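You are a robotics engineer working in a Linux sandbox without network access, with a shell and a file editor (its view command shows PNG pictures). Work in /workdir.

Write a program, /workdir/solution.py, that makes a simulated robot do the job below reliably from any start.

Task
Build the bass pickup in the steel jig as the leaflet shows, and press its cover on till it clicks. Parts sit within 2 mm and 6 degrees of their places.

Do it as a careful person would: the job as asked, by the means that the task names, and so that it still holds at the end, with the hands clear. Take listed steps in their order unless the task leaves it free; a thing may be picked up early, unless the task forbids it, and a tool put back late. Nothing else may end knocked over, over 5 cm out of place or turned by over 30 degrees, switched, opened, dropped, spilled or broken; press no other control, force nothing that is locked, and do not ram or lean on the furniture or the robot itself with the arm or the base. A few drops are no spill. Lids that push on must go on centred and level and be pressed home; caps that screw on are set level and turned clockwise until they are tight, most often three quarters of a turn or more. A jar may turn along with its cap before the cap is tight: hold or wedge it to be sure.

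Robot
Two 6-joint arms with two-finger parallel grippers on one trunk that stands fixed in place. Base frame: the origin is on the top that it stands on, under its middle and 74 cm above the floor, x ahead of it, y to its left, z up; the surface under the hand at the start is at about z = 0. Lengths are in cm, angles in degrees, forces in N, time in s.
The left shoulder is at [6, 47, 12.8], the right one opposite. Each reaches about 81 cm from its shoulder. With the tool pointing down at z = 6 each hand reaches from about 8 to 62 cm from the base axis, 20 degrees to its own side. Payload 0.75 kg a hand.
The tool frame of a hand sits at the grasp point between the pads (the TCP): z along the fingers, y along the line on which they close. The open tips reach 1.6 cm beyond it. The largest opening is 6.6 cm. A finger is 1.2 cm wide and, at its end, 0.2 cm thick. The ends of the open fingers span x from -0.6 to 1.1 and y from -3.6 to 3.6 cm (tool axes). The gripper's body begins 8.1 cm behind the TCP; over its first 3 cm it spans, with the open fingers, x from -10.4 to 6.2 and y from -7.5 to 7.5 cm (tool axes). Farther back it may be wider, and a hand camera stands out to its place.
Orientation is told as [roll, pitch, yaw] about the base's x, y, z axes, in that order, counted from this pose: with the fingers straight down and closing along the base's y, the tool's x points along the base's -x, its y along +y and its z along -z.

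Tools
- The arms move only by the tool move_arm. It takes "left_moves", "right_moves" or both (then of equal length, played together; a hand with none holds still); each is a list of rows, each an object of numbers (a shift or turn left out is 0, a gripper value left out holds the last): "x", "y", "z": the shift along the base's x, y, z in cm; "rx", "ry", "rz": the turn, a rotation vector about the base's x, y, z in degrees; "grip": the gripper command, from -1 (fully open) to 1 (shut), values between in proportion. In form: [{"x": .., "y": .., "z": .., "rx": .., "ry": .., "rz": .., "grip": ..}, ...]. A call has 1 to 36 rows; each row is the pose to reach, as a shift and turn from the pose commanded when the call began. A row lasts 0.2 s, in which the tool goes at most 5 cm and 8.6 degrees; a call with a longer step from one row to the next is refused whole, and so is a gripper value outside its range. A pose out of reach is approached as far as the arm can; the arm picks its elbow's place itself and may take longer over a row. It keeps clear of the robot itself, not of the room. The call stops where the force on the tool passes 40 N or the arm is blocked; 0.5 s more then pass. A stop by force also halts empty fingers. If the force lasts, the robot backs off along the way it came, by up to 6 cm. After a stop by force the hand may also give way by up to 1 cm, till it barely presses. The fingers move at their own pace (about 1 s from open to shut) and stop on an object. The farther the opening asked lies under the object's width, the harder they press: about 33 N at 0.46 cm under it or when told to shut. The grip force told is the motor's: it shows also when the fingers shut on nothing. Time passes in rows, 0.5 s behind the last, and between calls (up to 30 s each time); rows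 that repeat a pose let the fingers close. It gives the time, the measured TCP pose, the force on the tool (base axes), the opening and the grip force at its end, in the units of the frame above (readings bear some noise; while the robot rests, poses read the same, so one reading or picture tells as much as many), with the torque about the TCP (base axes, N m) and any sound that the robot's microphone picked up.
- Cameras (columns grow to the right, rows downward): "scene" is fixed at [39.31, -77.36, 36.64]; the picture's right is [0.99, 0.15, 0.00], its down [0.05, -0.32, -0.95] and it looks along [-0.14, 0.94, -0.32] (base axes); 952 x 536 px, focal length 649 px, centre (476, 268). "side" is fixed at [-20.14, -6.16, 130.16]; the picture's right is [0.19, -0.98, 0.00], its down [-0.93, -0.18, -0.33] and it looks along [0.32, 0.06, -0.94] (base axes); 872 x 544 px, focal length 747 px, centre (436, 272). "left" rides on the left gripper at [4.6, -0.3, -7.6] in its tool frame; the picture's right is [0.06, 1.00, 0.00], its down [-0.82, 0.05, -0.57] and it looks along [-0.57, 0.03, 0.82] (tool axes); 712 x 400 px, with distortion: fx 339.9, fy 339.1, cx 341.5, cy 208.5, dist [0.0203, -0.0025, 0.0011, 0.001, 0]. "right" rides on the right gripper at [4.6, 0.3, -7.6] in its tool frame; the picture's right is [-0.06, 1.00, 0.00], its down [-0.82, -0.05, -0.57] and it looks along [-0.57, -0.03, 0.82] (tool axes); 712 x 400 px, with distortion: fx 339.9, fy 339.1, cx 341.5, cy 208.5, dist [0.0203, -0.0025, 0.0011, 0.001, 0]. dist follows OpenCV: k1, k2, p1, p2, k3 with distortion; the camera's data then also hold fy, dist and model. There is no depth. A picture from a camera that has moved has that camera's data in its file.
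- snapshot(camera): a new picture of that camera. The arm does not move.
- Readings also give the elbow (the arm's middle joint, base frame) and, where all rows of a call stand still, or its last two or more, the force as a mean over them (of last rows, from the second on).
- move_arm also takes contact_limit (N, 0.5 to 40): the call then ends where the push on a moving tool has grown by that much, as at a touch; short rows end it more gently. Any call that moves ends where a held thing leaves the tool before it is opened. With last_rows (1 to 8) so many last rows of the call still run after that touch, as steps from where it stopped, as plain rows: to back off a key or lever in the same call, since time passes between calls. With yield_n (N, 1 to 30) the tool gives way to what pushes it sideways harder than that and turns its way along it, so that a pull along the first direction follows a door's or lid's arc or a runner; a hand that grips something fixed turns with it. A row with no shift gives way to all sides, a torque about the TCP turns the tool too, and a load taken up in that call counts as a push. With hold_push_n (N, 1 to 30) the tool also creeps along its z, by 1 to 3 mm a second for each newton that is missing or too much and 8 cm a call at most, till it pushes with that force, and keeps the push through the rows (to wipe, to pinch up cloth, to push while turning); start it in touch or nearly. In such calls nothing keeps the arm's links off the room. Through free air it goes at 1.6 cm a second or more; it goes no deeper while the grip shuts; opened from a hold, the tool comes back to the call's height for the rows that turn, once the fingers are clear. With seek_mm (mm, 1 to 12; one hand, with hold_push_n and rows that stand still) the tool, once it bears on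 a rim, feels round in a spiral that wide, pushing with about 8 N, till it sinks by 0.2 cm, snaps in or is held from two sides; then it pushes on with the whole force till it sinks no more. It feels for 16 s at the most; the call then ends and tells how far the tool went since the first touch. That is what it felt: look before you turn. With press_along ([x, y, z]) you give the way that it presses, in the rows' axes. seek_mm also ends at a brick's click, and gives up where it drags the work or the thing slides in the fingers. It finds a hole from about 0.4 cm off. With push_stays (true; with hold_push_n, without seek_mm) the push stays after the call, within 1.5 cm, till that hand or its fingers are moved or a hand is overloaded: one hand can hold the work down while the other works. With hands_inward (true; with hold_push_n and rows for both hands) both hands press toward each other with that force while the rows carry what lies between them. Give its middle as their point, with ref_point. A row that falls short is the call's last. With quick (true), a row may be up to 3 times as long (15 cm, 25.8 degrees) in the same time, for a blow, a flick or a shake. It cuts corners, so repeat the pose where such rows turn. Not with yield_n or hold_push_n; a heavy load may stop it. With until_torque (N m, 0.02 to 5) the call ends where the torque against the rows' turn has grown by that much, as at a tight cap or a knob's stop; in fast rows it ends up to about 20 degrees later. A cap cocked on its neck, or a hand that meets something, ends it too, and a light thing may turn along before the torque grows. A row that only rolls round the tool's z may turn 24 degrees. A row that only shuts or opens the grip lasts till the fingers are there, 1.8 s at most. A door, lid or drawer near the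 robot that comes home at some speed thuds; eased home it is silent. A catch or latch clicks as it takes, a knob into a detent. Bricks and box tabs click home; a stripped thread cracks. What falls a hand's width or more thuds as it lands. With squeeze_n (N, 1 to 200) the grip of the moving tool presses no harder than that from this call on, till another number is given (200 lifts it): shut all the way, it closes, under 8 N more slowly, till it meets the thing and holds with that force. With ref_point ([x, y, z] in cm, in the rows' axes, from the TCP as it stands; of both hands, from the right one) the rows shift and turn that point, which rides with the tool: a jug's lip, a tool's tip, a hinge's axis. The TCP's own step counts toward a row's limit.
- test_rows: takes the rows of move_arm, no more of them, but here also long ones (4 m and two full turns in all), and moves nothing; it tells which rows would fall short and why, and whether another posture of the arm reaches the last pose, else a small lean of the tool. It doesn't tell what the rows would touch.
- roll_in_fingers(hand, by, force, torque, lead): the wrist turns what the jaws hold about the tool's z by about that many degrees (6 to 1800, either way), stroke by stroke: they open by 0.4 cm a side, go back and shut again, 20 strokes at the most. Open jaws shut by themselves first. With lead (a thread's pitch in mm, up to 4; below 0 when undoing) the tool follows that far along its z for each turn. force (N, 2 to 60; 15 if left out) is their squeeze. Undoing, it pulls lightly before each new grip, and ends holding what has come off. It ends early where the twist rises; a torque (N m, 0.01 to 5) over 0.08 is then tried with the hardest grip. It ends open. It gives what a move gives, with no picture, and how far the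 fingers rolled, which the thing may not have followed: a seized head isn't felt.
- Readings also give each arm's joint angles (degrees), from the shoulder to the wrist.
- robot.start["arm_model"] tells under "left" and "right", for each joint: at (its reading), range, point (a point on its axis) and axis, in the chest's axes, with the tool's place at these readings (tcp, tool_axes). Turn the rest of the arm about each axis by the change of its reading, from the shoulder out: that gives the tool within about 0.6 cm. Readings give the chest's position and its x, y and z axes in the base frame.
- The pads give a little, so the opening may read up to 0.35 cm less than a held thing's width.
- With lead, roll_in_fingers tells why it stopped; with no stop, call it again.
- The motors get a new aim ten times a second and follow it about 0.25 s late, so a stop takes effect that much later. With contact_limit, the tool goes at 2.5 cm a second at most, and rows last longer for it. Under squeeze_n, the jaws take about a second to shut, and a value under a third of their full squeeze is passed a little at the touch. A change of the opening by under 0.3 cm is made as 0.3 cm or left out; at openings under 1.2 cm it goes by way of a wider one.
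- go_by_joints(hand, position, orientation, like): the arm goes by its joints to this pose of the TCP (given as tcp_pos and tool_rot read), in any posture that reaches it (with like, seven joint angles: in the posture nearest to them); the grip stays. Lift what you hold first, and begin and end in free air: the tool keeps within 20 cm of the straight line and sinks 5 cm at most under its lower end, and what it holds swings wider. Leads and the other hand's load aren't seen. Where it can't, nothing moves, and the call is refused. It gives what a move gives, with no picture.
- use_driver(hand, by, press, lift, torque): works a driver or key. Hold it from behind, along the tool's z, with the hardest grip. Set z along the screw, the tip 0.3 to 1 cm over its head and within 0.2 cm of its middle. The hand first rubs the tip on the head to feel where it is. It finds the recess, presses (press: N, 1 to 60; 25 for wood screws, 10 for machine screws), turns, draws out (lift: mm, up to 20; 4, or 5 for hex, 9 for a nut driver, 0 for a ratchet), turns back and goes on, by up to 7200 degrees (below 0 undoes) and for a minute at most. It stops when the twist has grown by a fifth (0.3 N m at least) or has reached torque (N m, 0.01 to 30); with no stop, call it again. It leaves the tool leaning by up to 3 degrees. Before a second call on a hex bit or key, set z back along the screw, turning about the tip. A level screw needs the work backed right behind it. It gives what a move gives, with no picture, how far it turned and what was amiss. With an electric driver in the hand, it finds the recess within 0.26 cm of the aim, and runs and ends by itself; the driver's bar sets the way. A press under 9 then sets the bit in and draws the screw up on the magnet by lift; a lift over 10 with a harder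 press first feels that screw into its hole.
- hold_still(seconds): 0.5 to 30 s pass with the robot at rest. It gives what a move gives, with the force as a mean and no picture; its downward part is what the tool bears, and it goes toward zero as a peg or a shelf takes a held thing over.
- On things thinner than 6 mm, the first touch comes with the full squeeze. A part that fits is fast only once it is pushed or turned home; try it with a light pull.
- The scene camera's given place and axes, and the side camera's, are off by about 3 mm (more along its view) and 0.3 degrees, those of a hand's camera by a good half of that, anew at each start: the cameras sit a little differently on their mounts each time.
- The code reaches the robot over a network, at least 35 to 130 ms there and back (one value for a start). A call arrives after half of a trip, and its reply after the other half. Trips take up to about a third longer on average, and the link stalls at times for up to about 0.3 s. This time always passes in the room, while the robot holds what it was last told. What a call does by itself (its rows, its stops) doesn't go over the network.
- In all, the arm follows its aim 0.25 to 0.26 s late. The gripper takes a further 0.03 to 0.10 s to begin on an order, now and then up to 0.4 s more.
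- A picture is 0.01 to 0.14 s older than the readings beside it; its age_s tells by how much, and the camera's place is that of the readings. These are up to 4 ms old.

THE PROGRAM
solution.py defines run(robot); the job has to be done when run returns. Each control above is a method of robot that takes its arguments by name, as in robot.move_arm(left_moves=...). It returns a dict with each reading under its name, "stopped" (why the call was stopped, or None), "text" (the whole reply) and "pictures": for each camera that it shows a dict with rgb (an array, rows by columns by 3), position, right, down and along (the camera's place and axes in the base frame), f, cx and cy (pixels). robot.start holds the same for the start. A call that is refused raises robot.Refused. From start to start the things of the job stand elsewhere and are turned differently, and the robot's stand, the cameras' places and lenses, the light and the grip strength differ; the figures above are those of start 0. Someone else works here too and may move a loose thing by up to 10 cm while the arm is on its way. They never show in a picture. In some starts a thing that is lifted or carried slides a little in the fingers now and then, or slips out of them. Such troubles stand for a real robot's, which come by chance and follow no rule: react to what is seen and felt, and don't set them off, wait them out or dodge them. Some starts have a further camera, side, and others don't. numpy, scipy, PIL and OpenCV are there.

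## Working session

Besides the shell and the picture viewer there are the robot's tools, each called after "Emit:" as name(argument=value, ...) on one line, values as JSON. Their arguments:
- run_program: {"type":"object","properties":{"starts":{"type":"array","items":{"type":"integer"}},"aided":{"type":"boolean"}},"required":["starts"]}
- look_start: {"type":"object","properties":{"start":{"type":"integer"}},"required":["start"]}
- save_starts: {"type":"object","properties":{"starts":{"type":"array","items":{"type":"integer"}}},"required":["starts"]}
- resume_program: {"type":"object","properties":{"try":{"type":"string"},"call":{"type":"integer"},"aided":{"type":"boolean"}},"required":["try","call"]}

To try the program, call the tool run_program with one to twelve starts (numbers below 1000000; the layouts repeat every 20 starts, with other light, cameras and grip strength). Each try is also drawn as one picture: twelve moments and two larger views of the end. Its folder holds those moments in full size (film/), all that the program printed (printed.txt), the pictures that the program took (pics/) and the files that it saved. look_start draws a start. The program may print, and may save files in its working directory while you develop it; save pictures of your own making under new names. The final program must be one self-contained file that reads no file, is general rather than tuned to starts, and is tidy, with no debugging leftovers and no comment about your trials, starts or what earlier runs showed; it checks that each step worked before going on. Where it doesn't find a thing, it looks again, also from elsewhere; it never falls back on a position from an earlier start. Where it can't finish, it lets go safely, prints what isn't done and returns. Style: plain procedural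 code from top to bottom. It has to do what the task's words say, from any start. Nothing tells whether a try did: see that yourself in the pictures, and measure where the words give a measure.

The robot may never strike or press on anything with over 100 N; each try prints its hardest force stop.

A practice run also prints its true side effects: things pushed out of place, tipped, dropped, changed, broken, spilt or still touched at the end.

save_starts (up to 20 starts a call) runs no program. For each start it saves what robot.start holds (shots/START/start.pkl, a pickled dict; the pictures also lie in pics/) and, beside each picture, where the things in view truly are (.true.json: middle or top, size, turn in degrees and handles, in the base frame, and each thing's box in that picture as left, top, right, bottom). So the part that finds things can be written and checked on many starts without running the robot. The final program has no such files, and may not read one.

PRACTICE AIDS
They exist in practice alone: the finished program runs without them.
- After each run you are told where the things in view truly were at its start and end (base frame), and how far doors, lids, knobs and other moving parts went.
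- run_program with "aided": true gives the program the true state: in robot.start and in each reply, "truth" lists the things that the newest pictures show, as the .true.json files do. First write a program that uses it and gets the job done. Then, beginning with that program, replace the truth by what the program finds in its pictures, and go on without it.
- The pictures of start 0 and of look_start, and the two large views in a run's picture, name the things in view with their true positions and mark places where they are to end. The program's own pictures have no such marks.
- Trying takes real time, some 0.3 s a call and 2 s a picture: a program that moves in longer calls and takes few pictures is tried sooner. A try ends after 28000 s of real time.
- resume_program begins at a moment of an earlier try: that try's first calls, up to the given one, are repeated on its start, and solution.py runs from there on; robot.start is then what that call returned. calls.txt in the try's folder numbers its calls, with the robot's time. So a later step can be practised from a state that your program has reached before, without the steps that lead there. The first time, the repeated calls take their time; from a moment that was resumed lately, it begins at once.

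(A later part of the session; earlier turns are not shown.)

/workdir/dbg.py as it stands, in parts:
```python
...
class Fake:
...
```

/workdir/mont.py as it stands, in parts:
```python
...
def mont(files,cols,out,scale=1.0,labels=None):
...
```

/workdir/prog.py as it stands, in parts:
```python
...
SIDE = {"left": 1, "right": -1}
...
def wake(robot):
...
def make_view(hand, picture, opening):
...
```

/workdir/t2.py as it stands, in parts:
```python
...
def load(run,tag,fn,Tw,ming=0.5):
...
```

```bash
cd /workdir; cat parts/p3_vision.py; cat dbg.py; cat mont.py
```

```text
# ---------------------------------------------------------------- edge models
# An edge point is a row of position, direction and kind (1 where the inside is the darker side).

def edge_line(start, end, count, kind=0):
    start, end = np.array(start, float), np.array(end, float)
    share = (np.arange(count)[:, None] + 0.5) / count
    return np.c_[start + (end - start) * share, np.tile(unit(end - start), (count, 1)), np.full(count, kind)]


def edge_rectangle(x, y, z, half_x, half_y, corner, kind=0, spacing=0.45):
    rows = []
    for sign in (1, -1):
        along_x, along_y = sign * (half_x - corner), sign * (half_y - corner)
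        for start, end, half in (([x - along_x, y - sign * half_y, z], [x + along_x, y - sign * half_y, z], half_x),
                                 ([x + sign * half_x, y - along_y, z], [x + sign * half_x, y + along_y, z], half_y)):
            rows.append(edge_line(start, end, int(2 * half / spacing) + 2, kind))
    return np.vstack(rows)


def edge_circle(x, y, z, radius, count, kind=0):
    angle = np.arange(count) * 2 * np.pi / count
    return np.c_[x + radius * np.cos(angle), y + radius * np.sin(angle), np.full(count, z),
                 -np.sin(angle), np.cos(angle), np.zeros(count), np.full(count, kind)]


def block(x, y, half_x, half_y, bottom, top):
    return [x - half_x, y - half_y, bottom, x + half_x, y + half_y, top]


def model(edges, blocks):
    return {"edges": np.vstack(edges), "blocks": np.array(blocks, float).reshape(-1, 6)}


ROWS = (-1.175, 1.175)
HOLES = (-2.7, -0.9, 0.9, 2.7)
PINS = (-4.05, 4.05)
POLE_RADIUS = 0.475
SIZE = {"jig": (14.4, 9.0, 2.0), "plate": (9.2, 4.6, 1.0), "bar": (6.0, 1.2, 0.8), "coil": (9.0, 2.2, 1.3),
        "pole": (0.95, 0.95, 1.8), "cover": (9.7, 5.1, 2.3)}
MODELS = {
    "jig": model([edge_rectangle(0, 0, 2, 7.2, 4.49, 0.4, spacing=0.6), edge_rectangle(0, 0, 2, 4.745, 2.447, 0.2, 1)],
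                 [block(0, 0, 7.2, 4.5, 0, 1.7)]),
    "plate": model([edge_rectangle(x, 0, 1.0, 0.59, 2.3, 0.25) for x in (-4.01, 4.01)]
                   + [edge_line([-3.3, y, 0.36], [3.3, y, 0.36], 14) for y in (-2.3, 2.3)]
                   + [edge_rectangle(0, 0, 0, 4.6, 2.3, 0.3, spacing=0.9)]
                   + [edge_rectangle(0, y, 0.36, 3.09, 0.73, 0.15, 1) for y in ROWS]
                   + [edge_circle(x, y, 1.8, 0.09, 4) for x in PINS for y in ROWS],
                   [block(0, 0, 4.6, 2.3, 0, 0.36)] + [block(x, 0, 0.59, 2.3, 0, 1.0) for x in (-4.01, 4.01)]),
    "bar": model([edge_rectangle(0, 0, 0.8, 3, 0.6, 0.1, spacing=0.3), edge_rectangle(0, 0, 0, 3, 0.6, 0.1)],
                 [block(0, 0, 3, 0.6, 0, 0.8)]),
    "coil": model([edge_rectangle(0, 0, 1.27, 4.5, 1.1, 0.55), edge_rectangle(0, 0, 0, 4.5, 1.1, 0.55, spacing=0.9)]
                  + [edge_circle(x, 0, 1.3, 0.57, 14, 1) for x in HOLES]
                  + [edge_circle(x, 0, 1.3, 0.185, 8, 1) for x in PINS],
                  [block(0, 0, 4.5, 1.1, 0, 1.27)]),
    "pole": model([edge_circle(0, 0, 1.8, 0.44, 24, -1)], [block(0, 0, 0.42, 0.42, 0, 1.8)]),
    "cover": model([edge_rectangle(0, 0, 2.3, 4.85, 2.55, 0.35), edge_rectangle(0, 0, 0, 4.85, 2.55, 0.35, spacing=0.7)]
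                   + [edge_circle(x, y, 2.3, 0.535, 12, 1) for x in HOLES for y in ROWS],
                   [block(0, 0, 4.85, 2.55, 0, 2.3)]),
}

# The corners of a fingertip and the ways in which the finger's edges run up from them, in the
# tool frame, for the finger on the +y side of a shut gripper.
TIP_FRONT, TIP_BACK = np.array([0.84, 0.0, 1.6]), np.array([-0.125, 0.0, 1.6])
UP_FRONT, UP_BACK = np.array([0.205, 0.416, -1.0]), np.array([-0.348, 0.093, -1.0])
TIP_THICKNESS = np.array([0.0, 0.296, 0.0])
PINCH = (TIP_FRONT + TIP_BACK) / 2


def on_finger(points, opening, side):
    return (np.asarray(points) + [0, opening / 2, 0]) * [1, side, 1]


def finger_model(opening):
    lines = ((TIP_FRONT + TIP_THICKNESS + 0.3 * UP_FRONT, TIP_FRONT + TIP_THICKNESS + 3 * UP_FRONT, 14),
             (0.85 * TIP_FRONT + 0.15 * TIP_BACK, 0.15 * TIP_FRONT + 0.85 * TIP_BACK, 8),
             (TIP_BACK + 0.3 * UP_BACK, TIP_BACK + 3 * UP_BACK, 14))
    return model([edge_line(*on_finger(ends, opening, side), count) for *ends, count in lines for side in (1, -1)], [])


def block_corners(box):
    return np.stack(grid(box[[0, 3]], box[[1, 4]], box[[2, 5]]), 1)


# ---------------------------------------------------------------- pictures

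def picture_pose(picture):
    pose = shift(*picture["position"])
    left, _, right = np.linalg.svd(np.c_[picture["right"], picture["down"], picture["along"]])
    pose[:3, :3] = left @ right
    return pose


def project(view, points):
    """The pixels of points given in the camera's frame."""
    depth = np.maximum(points[..., 2], 0.3)
    x, y = points[..., 0] / depth, points[..., 1] / depth
    k1, k2, p1, p2, k3 = view["dist"]
    r = np.minimum(x * x + y * y, 3)
    grow = 1 + r * (k1 + r * (k2 + r * k3))
    return np.stack([x * grow + 2 * p1 * x * y + p2 * (r + 2 * x * x),
                     y * grow + p1 * (r + 2 * y * y) + 2 * p2 * x * y], -1) * view["focal"] + view["centre"]


def without(view, outlines, margin):
    """The view with the hulls of some point sets (in the camera's frame) masked out."""
    covered = np.zeros_like(view["free"])
    for points in outlines:
        cv2.fillConvexPoly(covered, cv2.convexHull(np.round(project(view, points)).astype(np.int32)), 1)
    covered = cv2.dilate(covered, cv2.getStructuringElement(cv2.MORPH_ELLIPSE, (2 * margin + 1,) * 2))
    return dict(view, free=view["free"] & (1 - covered))


def make_view(hand, picture, opening):
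    view = {"hand": hand, "opening": opening, "image": picture["rgb"].astype(np.float32), "cache": {},
            "q": backward(hand, picture_pose(picture) @ invert(arms[hand]["mount"])),
            "focal": np.array([picture["f"], picture.get("fy", picture["f"])]),
            "centre": np.array([picture["cx"], picture["cy"]]), "dist": picture.get("dist", np.zeros(5)),
            "free": np.ones(picture["rgb"].shape[:2], np.uint8)}
    blade = [TIP_FRONT, TIP_BACK, TIP_FRONT + TIP_THICKNESS, TIP_FRONT + TIP_THICKNESS + 6 * UP_FRONT,
             TIP_BACK + 7 * UP_BACK, TIP_FRONT + 7 * UP_FRONT * [1, 0.22, 1]]
    carriage = [[2.8, 0.55, -4.5], [2.8, 3.2, -4.5], [2.0, 0.45, -3.6], [0.5, 0.6, -6.5], [0.5, 3.2, -6.5]]
    to_camera = invert(camera_mount(hand))
    return without(view, [apply(to_camera, on_finger(points, opening, side))
                          for points in (blade, carriage) for side in (1, -1)], 4)


def look(hand):
    return make_view(hand, state["robot"].snapshot(camera=hand)["pictures"][hand], read_opening(hand))


def hidden(blocks, points, eye):
    """Which points lie behind one of the blocks, seen from the eye."""
    if not len(blocks):
        return np.zeros(len(points), bool)
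    ray = eye - points
    ray = np.where(abs(ray) < 1e-9, 1e-9, ray)
    low, high = (blocks[:, None, :3] + 0.035 - points) / ray, (blocks[:, None, 3:] - 0.035 - points) / ray
    enter, leave = np.minimum(low, high).max(2), np.maximum(low, high).min(2)
    return ((leave > np.maximum(enter, 0)) & (enter < 1)).any(0)


def edges_in_view(view, shape, pose):
    """The edge points of a shape that face the camera, with their pixels and directions there."""
    edges = shape["edges"]
    edges = edges[~hidden(shape["blocks"], edges[:, :3], invert(pose)[:3, 3])]
    pixels = project(view, apply(pose, edges[:, :3]))
    return edges, pixels, unit(project(view, apply(pose, edges[:, :3] + 0.01 * edges[:, 3:6])) - pixels)


def is_free(view, pixels):
    height, width = view["free"].shape
    x, y = np.moveaxis(np.round(pixels).astype(int), -1, 0)
    inside = (x > 2) & (x < width - 3) & (y > 2) & (y < height - 3)
    return inside & (view["free"][np.clip(y, 0, height - 1), np.clip(x, 0, width - 1)] > 0)


def measure_edges(view, shape, pose, reach):
    """Looks across each edge of a shape for the picture's edge: points, normals, offsets, contrasts."""
    edges, pixels, along = edges_in_view(view, shape, pose)
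    keep = is_free(view, pixels)
    edges, pixels, along = edges[keep], pixels[keep], along[keep]
    normal = np.c_[-along[:, 1], along[:, 0]]
    if not len(edges):
        return edges[:, :3], normal, np.zeros(0), np.zeros(0)
    steps = np.arange(-reach - 1.5, reach + 1.6, 0.5)
    profile = sum(cv2.remap(view["image"], ((pixels + side * along)[:, None] + steps[:, None] * normal[:, None])
                            .astype(np.float32), None, cv2.INTER_CUBIC, borderMode=cv2.BORDER_REPLICATE)
                  for side in (-1, 0, 1)) / 3
    change, steps = profile[:, 3:] - profile[:, :-3], (steps[3:] + steps[:-3]) / 2
    contrast = np.linalg.norm(change, axis=2) / (profile.mean((1, 2))[:, None] + 30)
    contrast[edges[:, 6:] * change.sum(2) < 0] = 0
    middle = contrast[:, 1:-1]
    peaks = (middle >= contrast[:, :-2]) & (middle > contrast[:, 2:]) & (middle > 0.02)
    merit = peaks * np.sqrt(middle) * np.exp(-0.5 * (steps[1:-1] / (0.6 * reach)) ** 2)
    best, index = merit.argmax(1) + 1, np.arange(len(edges))
    before, at, after = (contrast[index, best + k] for k in (-1, 0, 1))
    offset = steps[best] + np.clip(0.25 * (before - after) / np.minimum(before - 2 * at + after, -1e-9), -0.5, 0.5)
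    return edges[:, :3], normal, offset, np.where(merit.max(1) > 0, at, 0)


def fit(view, shape, pose, doubt, expected=None, reaches=(6, 4, 3, 2, 2)):
    """Fits a shape's pose in the camera's frame to the picture's edges.

    doubt is the likely error of the expected pose, as a twist in the shape's frame. The result
    tells the pose, how many edge points were in view and which share of them the picture bears out.
    """
    expected = pose if expected is None else expected
    prior = np.diag(1 / np.square(doubt))
    for reach in reaches:
        points, normal, offset, contrast = measure_edges(view, shape, pose, reach)
        seen = apply(pose, points)
        pull = normal * view["focal"] / seen[:, 2:]
        pull = np.c_[pull, -(pull * seen[:, :2]).sum(1) / seen[:, 2]] @ pose[:3, :3]
        slope = np.c_[pull, np.cross(points, pull)]
        step, astray = np.zeros(6), to_twist(invert(expected) @ pose)
        for scale in (0.5 * reach, 0.3 * reach, max(0.2 * reach, 0.5)):
            weight = np.minimum(contrast / 0.15, 1) / (1 + ((offset - slope @ step) / scale) ** 2) ** 2
            knowledge = (slope.T * weight) @ slope + prior
            step = np.linalg.solve(knowledge, slope.T @ (weight * offset) - prior @ astray)
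        pose = pose @ from_twist(step)
    agree = np.minimum(contrast / 0.06, 1) * (abs(offset - slope @ step) < 0.8)
    return {"pose": pose, "count": len(points), "share": agree.sum() / max(len(points), 1), "knowledge": knowledge}


def edge_maps(view):
    """How near each pixel is to an edge, for eight directions of the edge."""
    if "edges" not in view["cache"]:
        image = cv2.GaussianBlur(view["image"], (0, 0), 1.0)
        dx, dy = cv2.Sobel(image, -1, 1, 0) / 8, cv2.Sobel(image, -1, 0, 1) / 8
        xx, xy, yy = (dx * dx).sum(2), (dx * dy).sum(2), (dy * dy).sum(2)
        contrast = np.sqrt(xx + yy) / (cv2.GaussianBlur(image.mean(2), (0, 0), 3) + 30)
        strength, angle = np.clip((contrast - 0.012) / 0.05, 0, 1), 0.5 * np.arctan2(2 * xy, xx - yy)
        view["cache"]["edges"] = np.array([
            cv2.GaussianBlur(cv2.dilate((strength * np.cos(angle - k * np.pi / 8) ** 8).astype(np.float32),
                                        np.ones((3, 3))), (0, 0), 1.2) for k in range(8)])
    return view["cache"]["edges"]


def slide(view, shape, poses, radius, count):
    """Slides each pose across the picture and returns the few that match its edges best."""
    maps, found = edge_maps(view), []
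    steps = np.arange(-radius, radius + 1, 2)
    offsets = np.stack(grid(steps, steps), 1)
    for pose in poses:
        _, pixels, along = edges_in_view(view, shape, pose)
        direction = np.round(np.arctan2(-along[:, 0], along[:, 1]) / (np.pi / 8)).astype(int) % 8
        moved = np.round(pixels[:, None] + offsets).astype(int)
        free = is_free(view, moved)
        moved *= free[..., None]
        score = (maps[direction[:, None], moved[..., 1], moved[..., 0]] * free).sum(0) / (free.sum(0) + 0.2 * len(pixels))
        score = score.astype(np.float32).reshape(len(steps), -1)
        peaks = np.flatnonzero(score == cv2.dilate(score, np.ones((5, 5))))
        for k in peaks[np.argsort(-score.ravel()[peaks])[:2]]:
            sideways = np.append(offsets[k] / view["focal"] * pose[2, 3], 0)
            found.append((score.ravel()[k], shift(*sideways) @ pose))
    return [pose for _, pose in sorted(found, key=lambda entry: -entry[0])[:count]]


def merit(match):
    return match["share"] * match["count"] / (match["count"] + 10)


def locate(view, shape, poses, doubt, radius, count=4):
    """The best fit of a shape near any of some guessed poses."""
    return max((fit(view, shape, pose, doubt) for pose in slide(view, shape, poses, radius, count)), key=merit)


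import prog,cv2,numpy as np
from mont import mont
np.set_printoptions(suppress=True,precision=2,linewidth=200)
def draw(v,items,scale=2,pad=20,gamma=0.7,mask=False):
    "items: list of (shape,pose in camera)"
    im=(255*(v['image'][:,:,::-1]/255)**gamma).astype(np.uint8)
    if mask: im[v['free']==0,0]=140
    im=cv2.resize(im,None,fx=scale,fy=scale,interpolation=cv2.INTER_CUBIC);allp=[]
    for M,T in items:
        P,n,off,g=prog.measure_edges(v,M,T,2)
        if not len(P): continue
        px=prog.project(v,prog.apply(T,P));allp.append(px)
        for p,o,gg in zip(px,off,g):
            cv2.circle(im,tuple(np.round(((p+0.5)*scale-0.5)*16).astype(int)),16,(0,255,0) if gg>0.04 and abs(o)<0.8 else (255,0,255),-1,cv2.LINE_AA,4)
    if pad is None or not allp: return im
    px=np.vstack(allp);lo=(np.maximum(px.min(0)-pad,0)*scale).astype(int);hi=((px.max(0)+pad)*scale).astype(int)
    return im[lo[1]:hi[1],lo[0]:hi[0]]
class Fake:
    def __init__(s,start): s.start=start
    def go_by_joints(s,**k): return s.start
import sys,cv2,numpy as np
def mont(files,cols,out,scale=1.0,labels=None):
    ims=[cv2.imread(f) if isinstance(f,str) else f for f in files]
    ims=[cv2.resize(i,None,fx=scale,fy=scale,interpolation=cv2.INTER_AREA if scale<1 else cv2.INTER_CUBIC) for i in ims]
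    h=max(i.shape[0] for i in ims);w=max(i.shape[1] for i in ims)
    rows=(len(ims)+cols-1)//cols
    M=np.zeros((rows*h,cols*w,3),np.uint8)
    for k,i in enumerate(ims):
        r,c=divmod(k,cols);M[r*h:r*h+i.shape[0],c*w:c*w+i.shape[1]]=i
        if labels: cv2.putText(M,str(labels[k]),(c*w+4,r*h+16),cv2.FONT_HERSHEY_SIMPLEX,0.5,(0,255,255),1,cv2.LINE_AA)
    cv2.imwrite(out,M)
if __name__=='__main__':
    mont(sys.argv[4:],int(sys.argv[2]),sys.argv[1],float(sys.argv[3]),[f.split('/')[-1] for f in sys.argv[4:]])
```

```bash
cd /workdir; cat > tmp/a.py <<'E'
import sys;sys.path.insert(0,'/workdir')
import pickle,cv2,numpy as np
from mont import mont
for s in (3,8):
    st,out=pickle.load(open(f'runs/020_start{s}/o.pkl','rb'))
    mont([p['rgb'][:,:,::-1].copy() for h,p,o in out],3,f'tmp/s{s}.png',0.75,list(range(12)))
E
python3 tmp/a.py; cat shots/3/pics/000_scene.true.json | head -c 2500; ls shots/3/pics
```

```text
{"time_s": 0.0, "things": [{"name": "base plate", "centre": [32.5, 32.3, 1.7], "size": [9.2, 4.6, 1.8], "yaw": 58.0, "tilt": 10, "foot_top_z": [0.0, 3.5], "box": [697, 169, 755, 192]}, {"name": "ferrite bar", "centre": [12.2, 23.5, 2.0], "size": [6.0, 1.2, 0.8], "yaw": -90.0, "tilt": 0, "foot_top_z": [1.6, 2.4], "box": [577, 171, 594, 192]}, {"name": "wound coil", "centre": [20.2, 23.5, 1.6], "size": [9.0, 2.2, 1.3], "yaw": -90.0, "tilt": 0, "foot_top_z": [0.9, 2.2], "box": [625, 175, 650, 209]}, {"name": "ferrite bar", "centre": [16.8, 23.5, 2.0], "size": [6.0, 1.2, 0.8], "yaw": -90.0, "tilt": 0, "foot_top_z": [1.6, 2.4], "box": [607, 175, 623, 196]}, {"name": "wound coil", "centre": [25.0, 23.5, 1.6], "size": [9.0, 2.2, 1.3], "yaw": -90.0, "tilt": 0, "foot_top_z": [0.9, 2.2], "box": [658, 180, 682, 214]}, {"name": "pole piece", "centre": [25.9, -10.9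, 1.8], "size": [0.9, 0.9, 1.8], "yaw": 54.0, "tilt": 0, "foot_top_z": [0.9, 2.7], "box": [631, 314, 641, 332]}, {"name": "pole piece", "centre": [3.4, -21.8, 0.9], "size": [0.9, 0.9, 1.8], "yaw": -176.0, "tilt": 0, "foot_top_z": [0.0, 1.8], "box": [403, 334, 413, 352]}, {"name": "pole piece", "centre": [8.8, -18.9, 0.9], "size": [0.9, 0.9, 1.8], "yaw": -172.0, "tilt": 0, "foot_top_z": [0.0, 1.8], "box": [460, 330, 469, 347]}, {"name": "pole piece", "centre": [2.3, -28.8, 0.9], "size": [0.9, 0.9, 1.8], "yaw": 8.0, "tilt": 0, "foot_top_z": [0.0, 1.8], "box": [364, 371, 374, 390]}, {"name": "pole piece", "centre": [22.3, -24.7, 1.8], "size": [0.9, 0.9, 1.8], "yaw": -62.0, "tilt": 0, "foot_top_z": [0.9, 2.7], "box": [568, 384, 579, 403]}, {"name": "pole piece", "centre": [27.9, -7.2, 0.5], "size": [0.9, 0.9, 1.8], "yaw": -1.0, "tilt": 90, "foot_top_z": [-0.2, 1.1], "box": [653, 311, 663, 321]}, {"name": "pole piece", "centre": [11.6, -9.5, 1.8], "size": [0.9, 0.9, 1.8], "yaw": 22.0, "tilt": 0, "foot_top_z": [0.9, 2.7], "box": [512, 284, 520, 300]}, {"name": "pole piece", "centre": [27.2, -25.1, 1.8], "size": [0.9, 0.9, 1.8], "yaw": -106.0, "tilt": 0, "foot_top_z": [0.9, 2.7], "box": [617, 398, 629, 418]}, {"name": "pickup cover", "centre": [33.6, -25.6, 1.8], "size": [9.7, 5.1, 2.3], "yaw": 89.0, "tilt": 7, "foot_top_z": [0.0, 3.6], "box": [653, 376, 729, 485]}, {"name": "leaflet", "centre": [47.5, 3.0, 13.3], "size": [42.0, 19.3, 26.5], "yaw": -90.0, "tilt": 0, "foot_top_z": [0.0, 26.5], "box": [744, 40, 952, 448]}, {"name": "pole board", "centre": [23.2, -16.6, 0.7], "size": [17.0, 25.0, 1.3], "yaw": -91.0, "t000_left.json
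000_left.png
000_left.true.json
000_right.json
000_right.png
000_right.true.json
000_scene.json
000_scene.png
000_scene.true.json
000_side.json
000_side.png
000_side.true.json
```

View /workdir/tmp/s3.png

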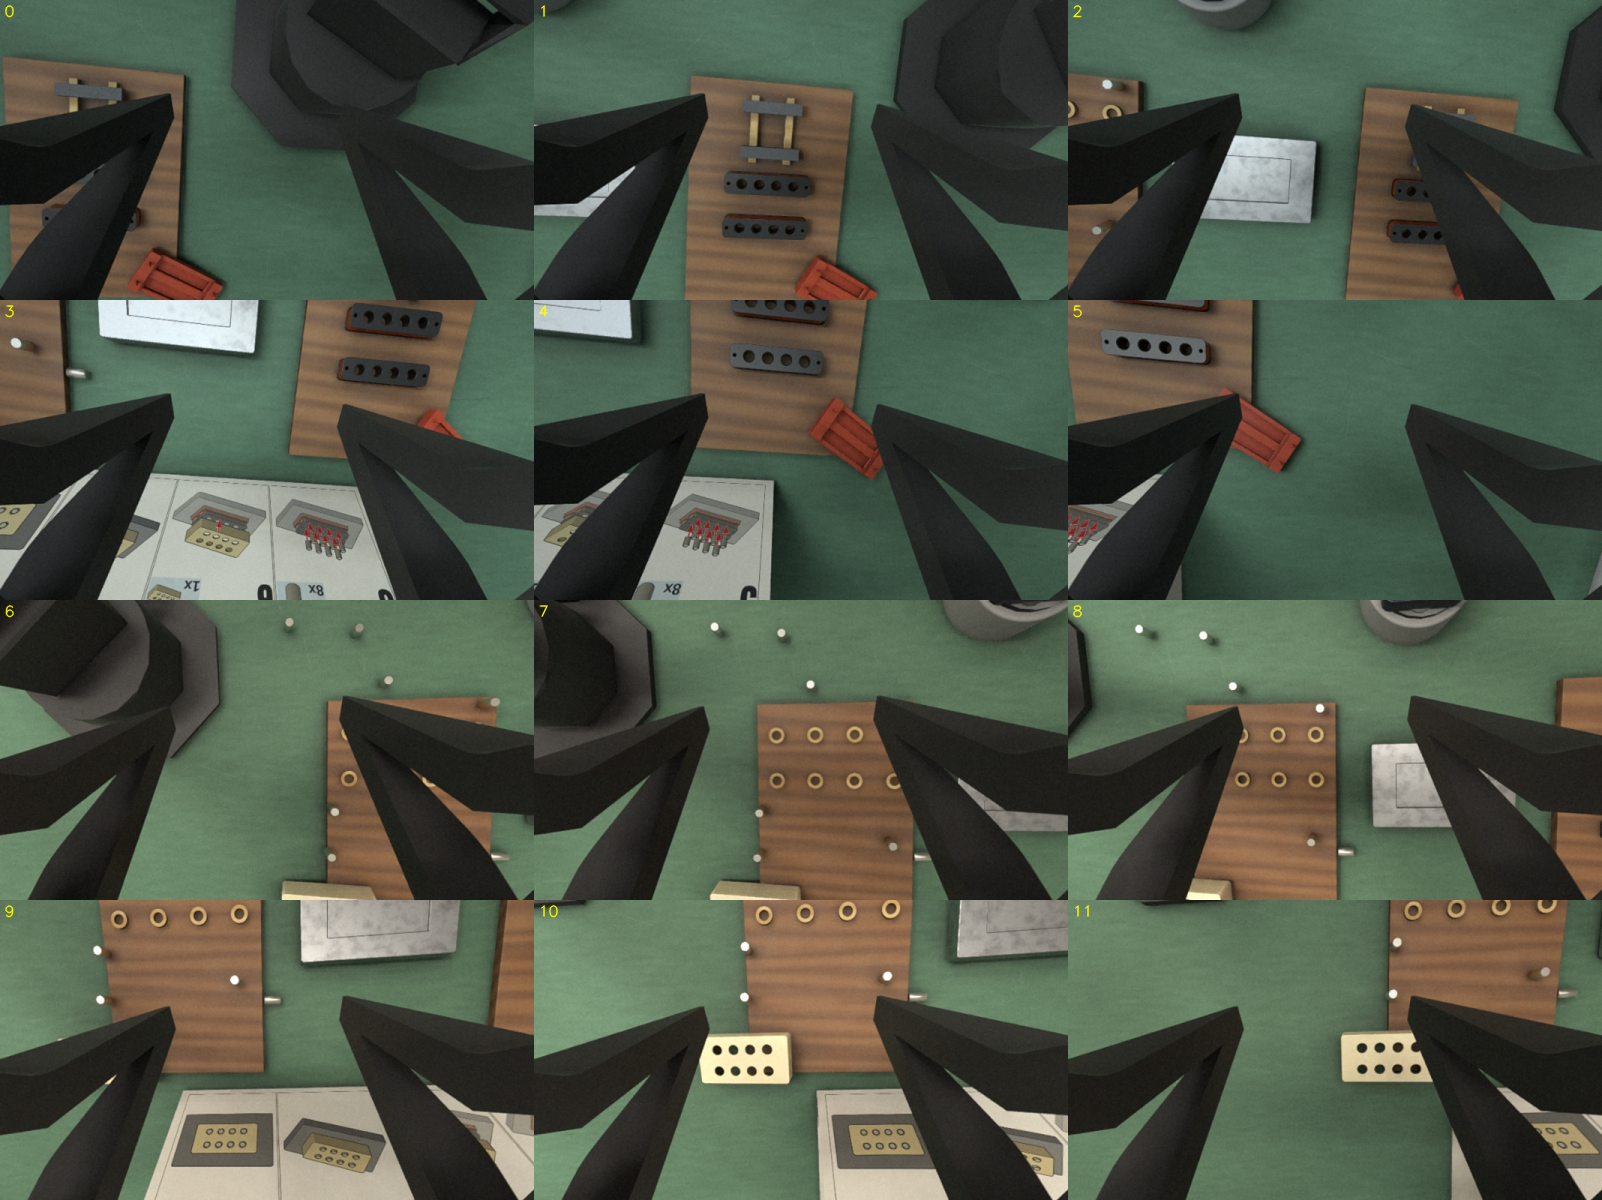

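```bash
cd /workdir; cat > sv.py <<'E'
import sys;sys.path.insert(0,'/workdir')
import pickle,json,glob,cv2,numpy as np
import prog
from prog import *
from dbg import *
NAME={'base plate':'plate','ferrite bar':'bar','wound coil':'coil','pole piece':'pole','pickup cover':'cover'}
def truth(s):
    best=[]
    for f in glob.glob(f'/workdir/shots/{s%20}/pics/*.true.json'):
        for t in json.load(open(f))['things']:
            if not any(t['name']==b['name'] and np.linalg.norm(np.subtract(t['centre'],b['centre']))<0.3 for b in best): best.append(t)
    return best
def load(s,run='020'):
    st,out=pickle.load(open(f'/workdir/runs/{run}_start{s}/o.pkl','rb'))
    wake(Fake(st))
    return st,[make_view(*o) for o in out]
E
cat > tmp/a.py <<'E'
import sys;sys.path.insert(0,'/workdir')
from sv import *
ims=[];lab=[]
for s in (3,6,8,10,13,14):
    st,V=load(s)
    for h in SIDE:
        px=np.vstack([cv2.GaussianBlur(v['image'],(0,0),1.2)[v['free']>0] for v in V if v['hand']==h])
        L=np.log(px+6);a=L[:,0]-L[:,1];b=L[:,2]-L[:,1]
        g=a<-0.2
        a0,b0=np.median(a[g]),np.median(b[g])
        print(s,h,round(float(a0),2),round(float(b0),2),np.median(px[g],0))
        k=px.mean(1)>35
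        H,_,_=np.histogram2d(b[k]-b0,a[k]-a0,bins=(100,200),range=((-0.7,0.6),(-0.4,2.2)))
        C=np.stack([np.histogram2d(b[k]-b0,a[k]-a0,bins=(100,200),range=((-0.7,0.6),(-0.4,2.2)),weights=px[k,c])[0] for c in (2,1,0)],-1)/(H[...,None]+1e-6)
        im=(C/ (C.max(2,keepdims=True)+1e-6)*np.clip(np.log(H+1)/7,0,1)[...,None]*255).astype(np.uint8)
        im=cv2.resize(im,None,fx=2.5,fy=2.5,interpolation=cv2.INTER_NEAREST)
        for x in np.arange(0,2.2,0.5): im[:,int((x+.4)/2.6*500)]=80
        for y in (-0.5,-0.25,0,0.25,0.5): im[int((y+.7)/1.3*250),:]=80
        ims.append(im);lab.append(f'{s}{h}')
mont(ims,3,'tmp/h.png',1,lab)
E
python3 tmp/a.py
python3 - <<'E'
import sys;sys.path.insert(0,'/workdir')
from sv import *
R={}
for s in range(20):
    T=truth(s);j=[t for t in T if 'jig' in t['name']][0]['centre']
    for t in T: R.setdefault(t['name'],[]).append(np.r_[np.subtract(t['centre'],j)[:2],t['centre'][:2]])
for k,v in R.items(): v=np.array(v);print(k,len(v),v.min(0),v.max(0))
E
```

```text
3 left -0.31 -0.18 [ 72.46 100.81  82.89]
3 right -0.22 -0.24 [ 94.61 119.4   92.78]
6 left -0.24 -0.19 [75.41 97.62 79.95]
6 right -0.21 -0.18 [ 97.73 122.32 100.92]
8 left -0.22 -0.24 [ 85.76 108.96  83.94]
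8 right -0.22 -0.25 [ 83.02 105.15  80.26]
10 left -0.21 -0.2 [ 85.28 106.9   86.38]
10 right -0.22 -0.19 [ 87.49 110.77  90.87]
13 left -0.23 -0.23 [ 98.82 125.48  97.97]
13 right -0.22 -0.24 [110.52 138.66 108.23]
14 left -0.26 -0.16 [ 84.61 111.6   94.06]
14 right -0.27 -0.15 [ 99.01 131.51 112.08]Traceback (most recent call last):
  File "<stdin>", line 5, in <module>
IndexError: list index out of range
```

View /workdir/tmp/h.png

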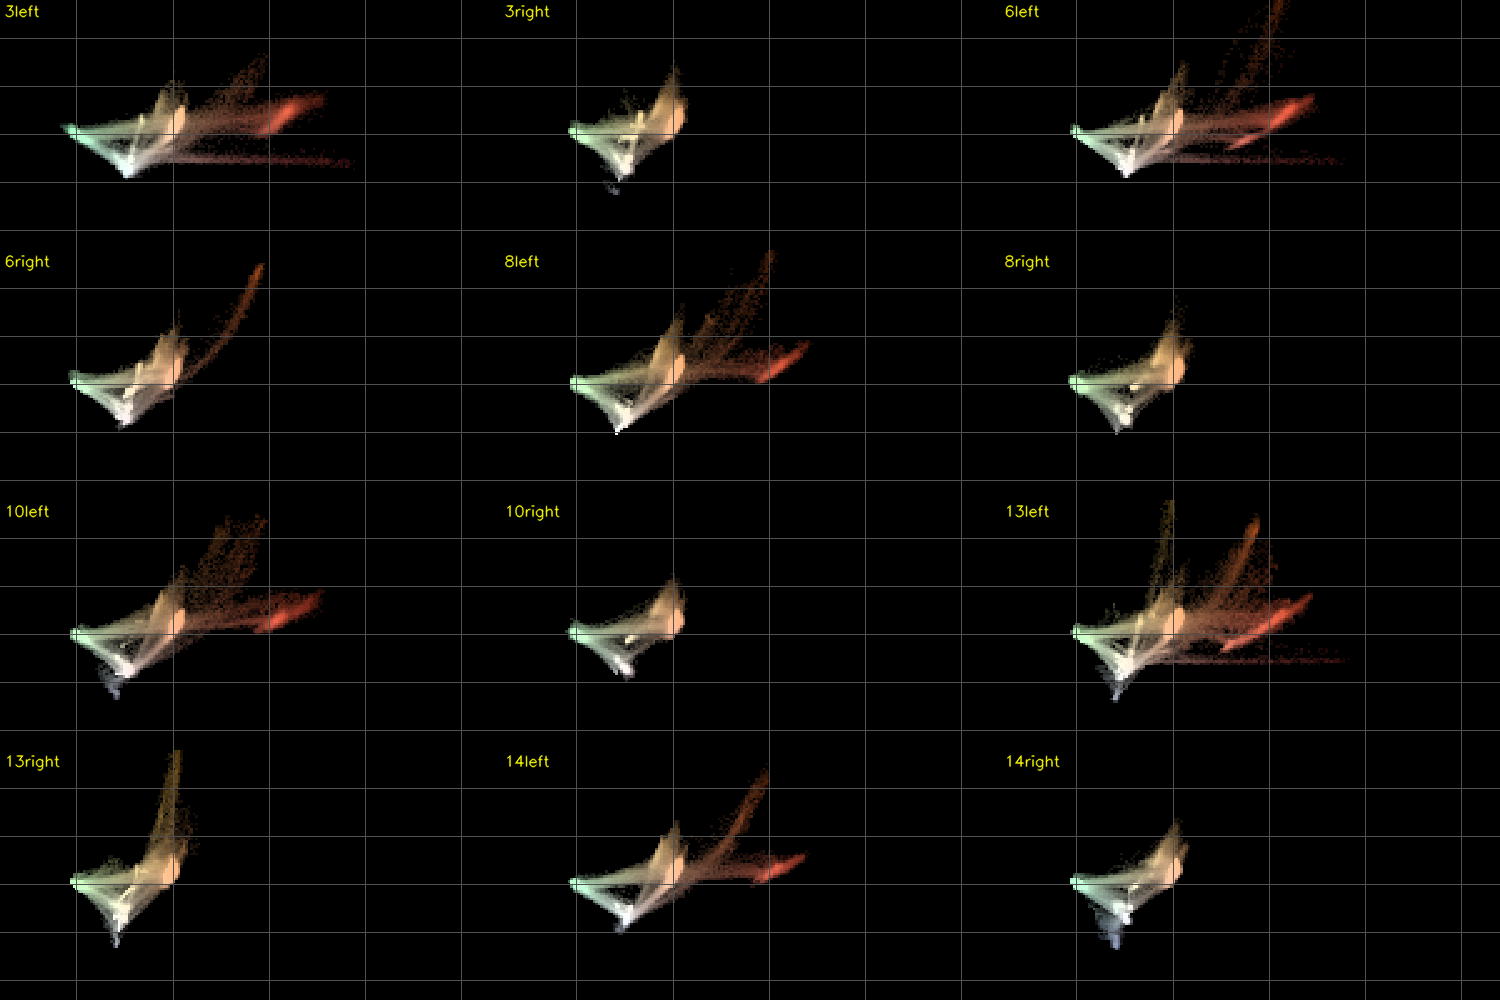

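```bash
cd /workdir; cat > tmp/a.py <<'E'
import sys;sys.path.insert(0,'/workdir')
import pickle,cv2,numpy as np
from mont import mont
ims=[]
for s,ks in ((6,(1,4,7,10)),(13,(1,4,7,10)),(14,(4,5,8,10))):
    st,out=pickle.load(open(f'runs/020_start{s}/o.pkl','rb'))
    ims+=[out[k][1]['rgb'][:,:,::-1].copy() for k in ks]
mont(ims,3,f'tmp/s.png',0.75,list(range(12)))
E
python3 tmp/a.py
python3 - <<'E'
import sys;sys.path.insert(0,'/workdir')
from sv import *
R={}
JX={0:(30,3),2:(30,3),11:(30,3),1:(25,8),15:(25,8),3:(20,3),4:(20,3),17:(20,3),19:(20,3),5:(30,-2),6:(15,-2),7:(30,8),8:(30,8),9:(25,-2),18:(25,-2),10:(35,8),12:(25,3),13:(15,8),14:(30,13),16:(15,3)}
for s in range(20):
    T=truth(s);j=JX[s]
    for t in T: R.setdefault(t['name'],[]).append(np.r_[np.subtract(t['centre'][:2],j),t['centre'][:2]])
for k,v in R.items(): v=np.array(v);print(k,len(v),v.min(0),v.max(0))
E
```

```text
base plate 20 [-6.6 11.1 18.4  9.4] [14.8 29.3 47.7 34.4]
ferrite bar 40 [-7.8 18.7  7.2 16.7] [-2.4 20.8 32.2 33.5]
wound coil 40 [-11.2  10.8  14.2  10.6] [15.8 30.  44.4 43. ]
pole piece 160 [-17.7 -35.4   0.8 -35.3] [ 15.6 -10.2  49.5   1.8]
pickup cover 20 [  3.6 -28.6  23.2 -27.8] [ 13.6 -11.5  42.7  -7. ]
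pole board 12 [  2.  -20.5  17.  -22.5] [  3.2 -18.9  37.8  -7.5]
steel pickup jig 10 [ 0.  0. 15. -2.] [ 0.  0. 35. 13.]
leaflet 12 [26.5  0.  42.5 -2. ] [27.8  4.9 52.6 12.9]
coil board 6 [ 2.  20.  22.  18.5] [ 2.7 20.5 32.  28.5]
```

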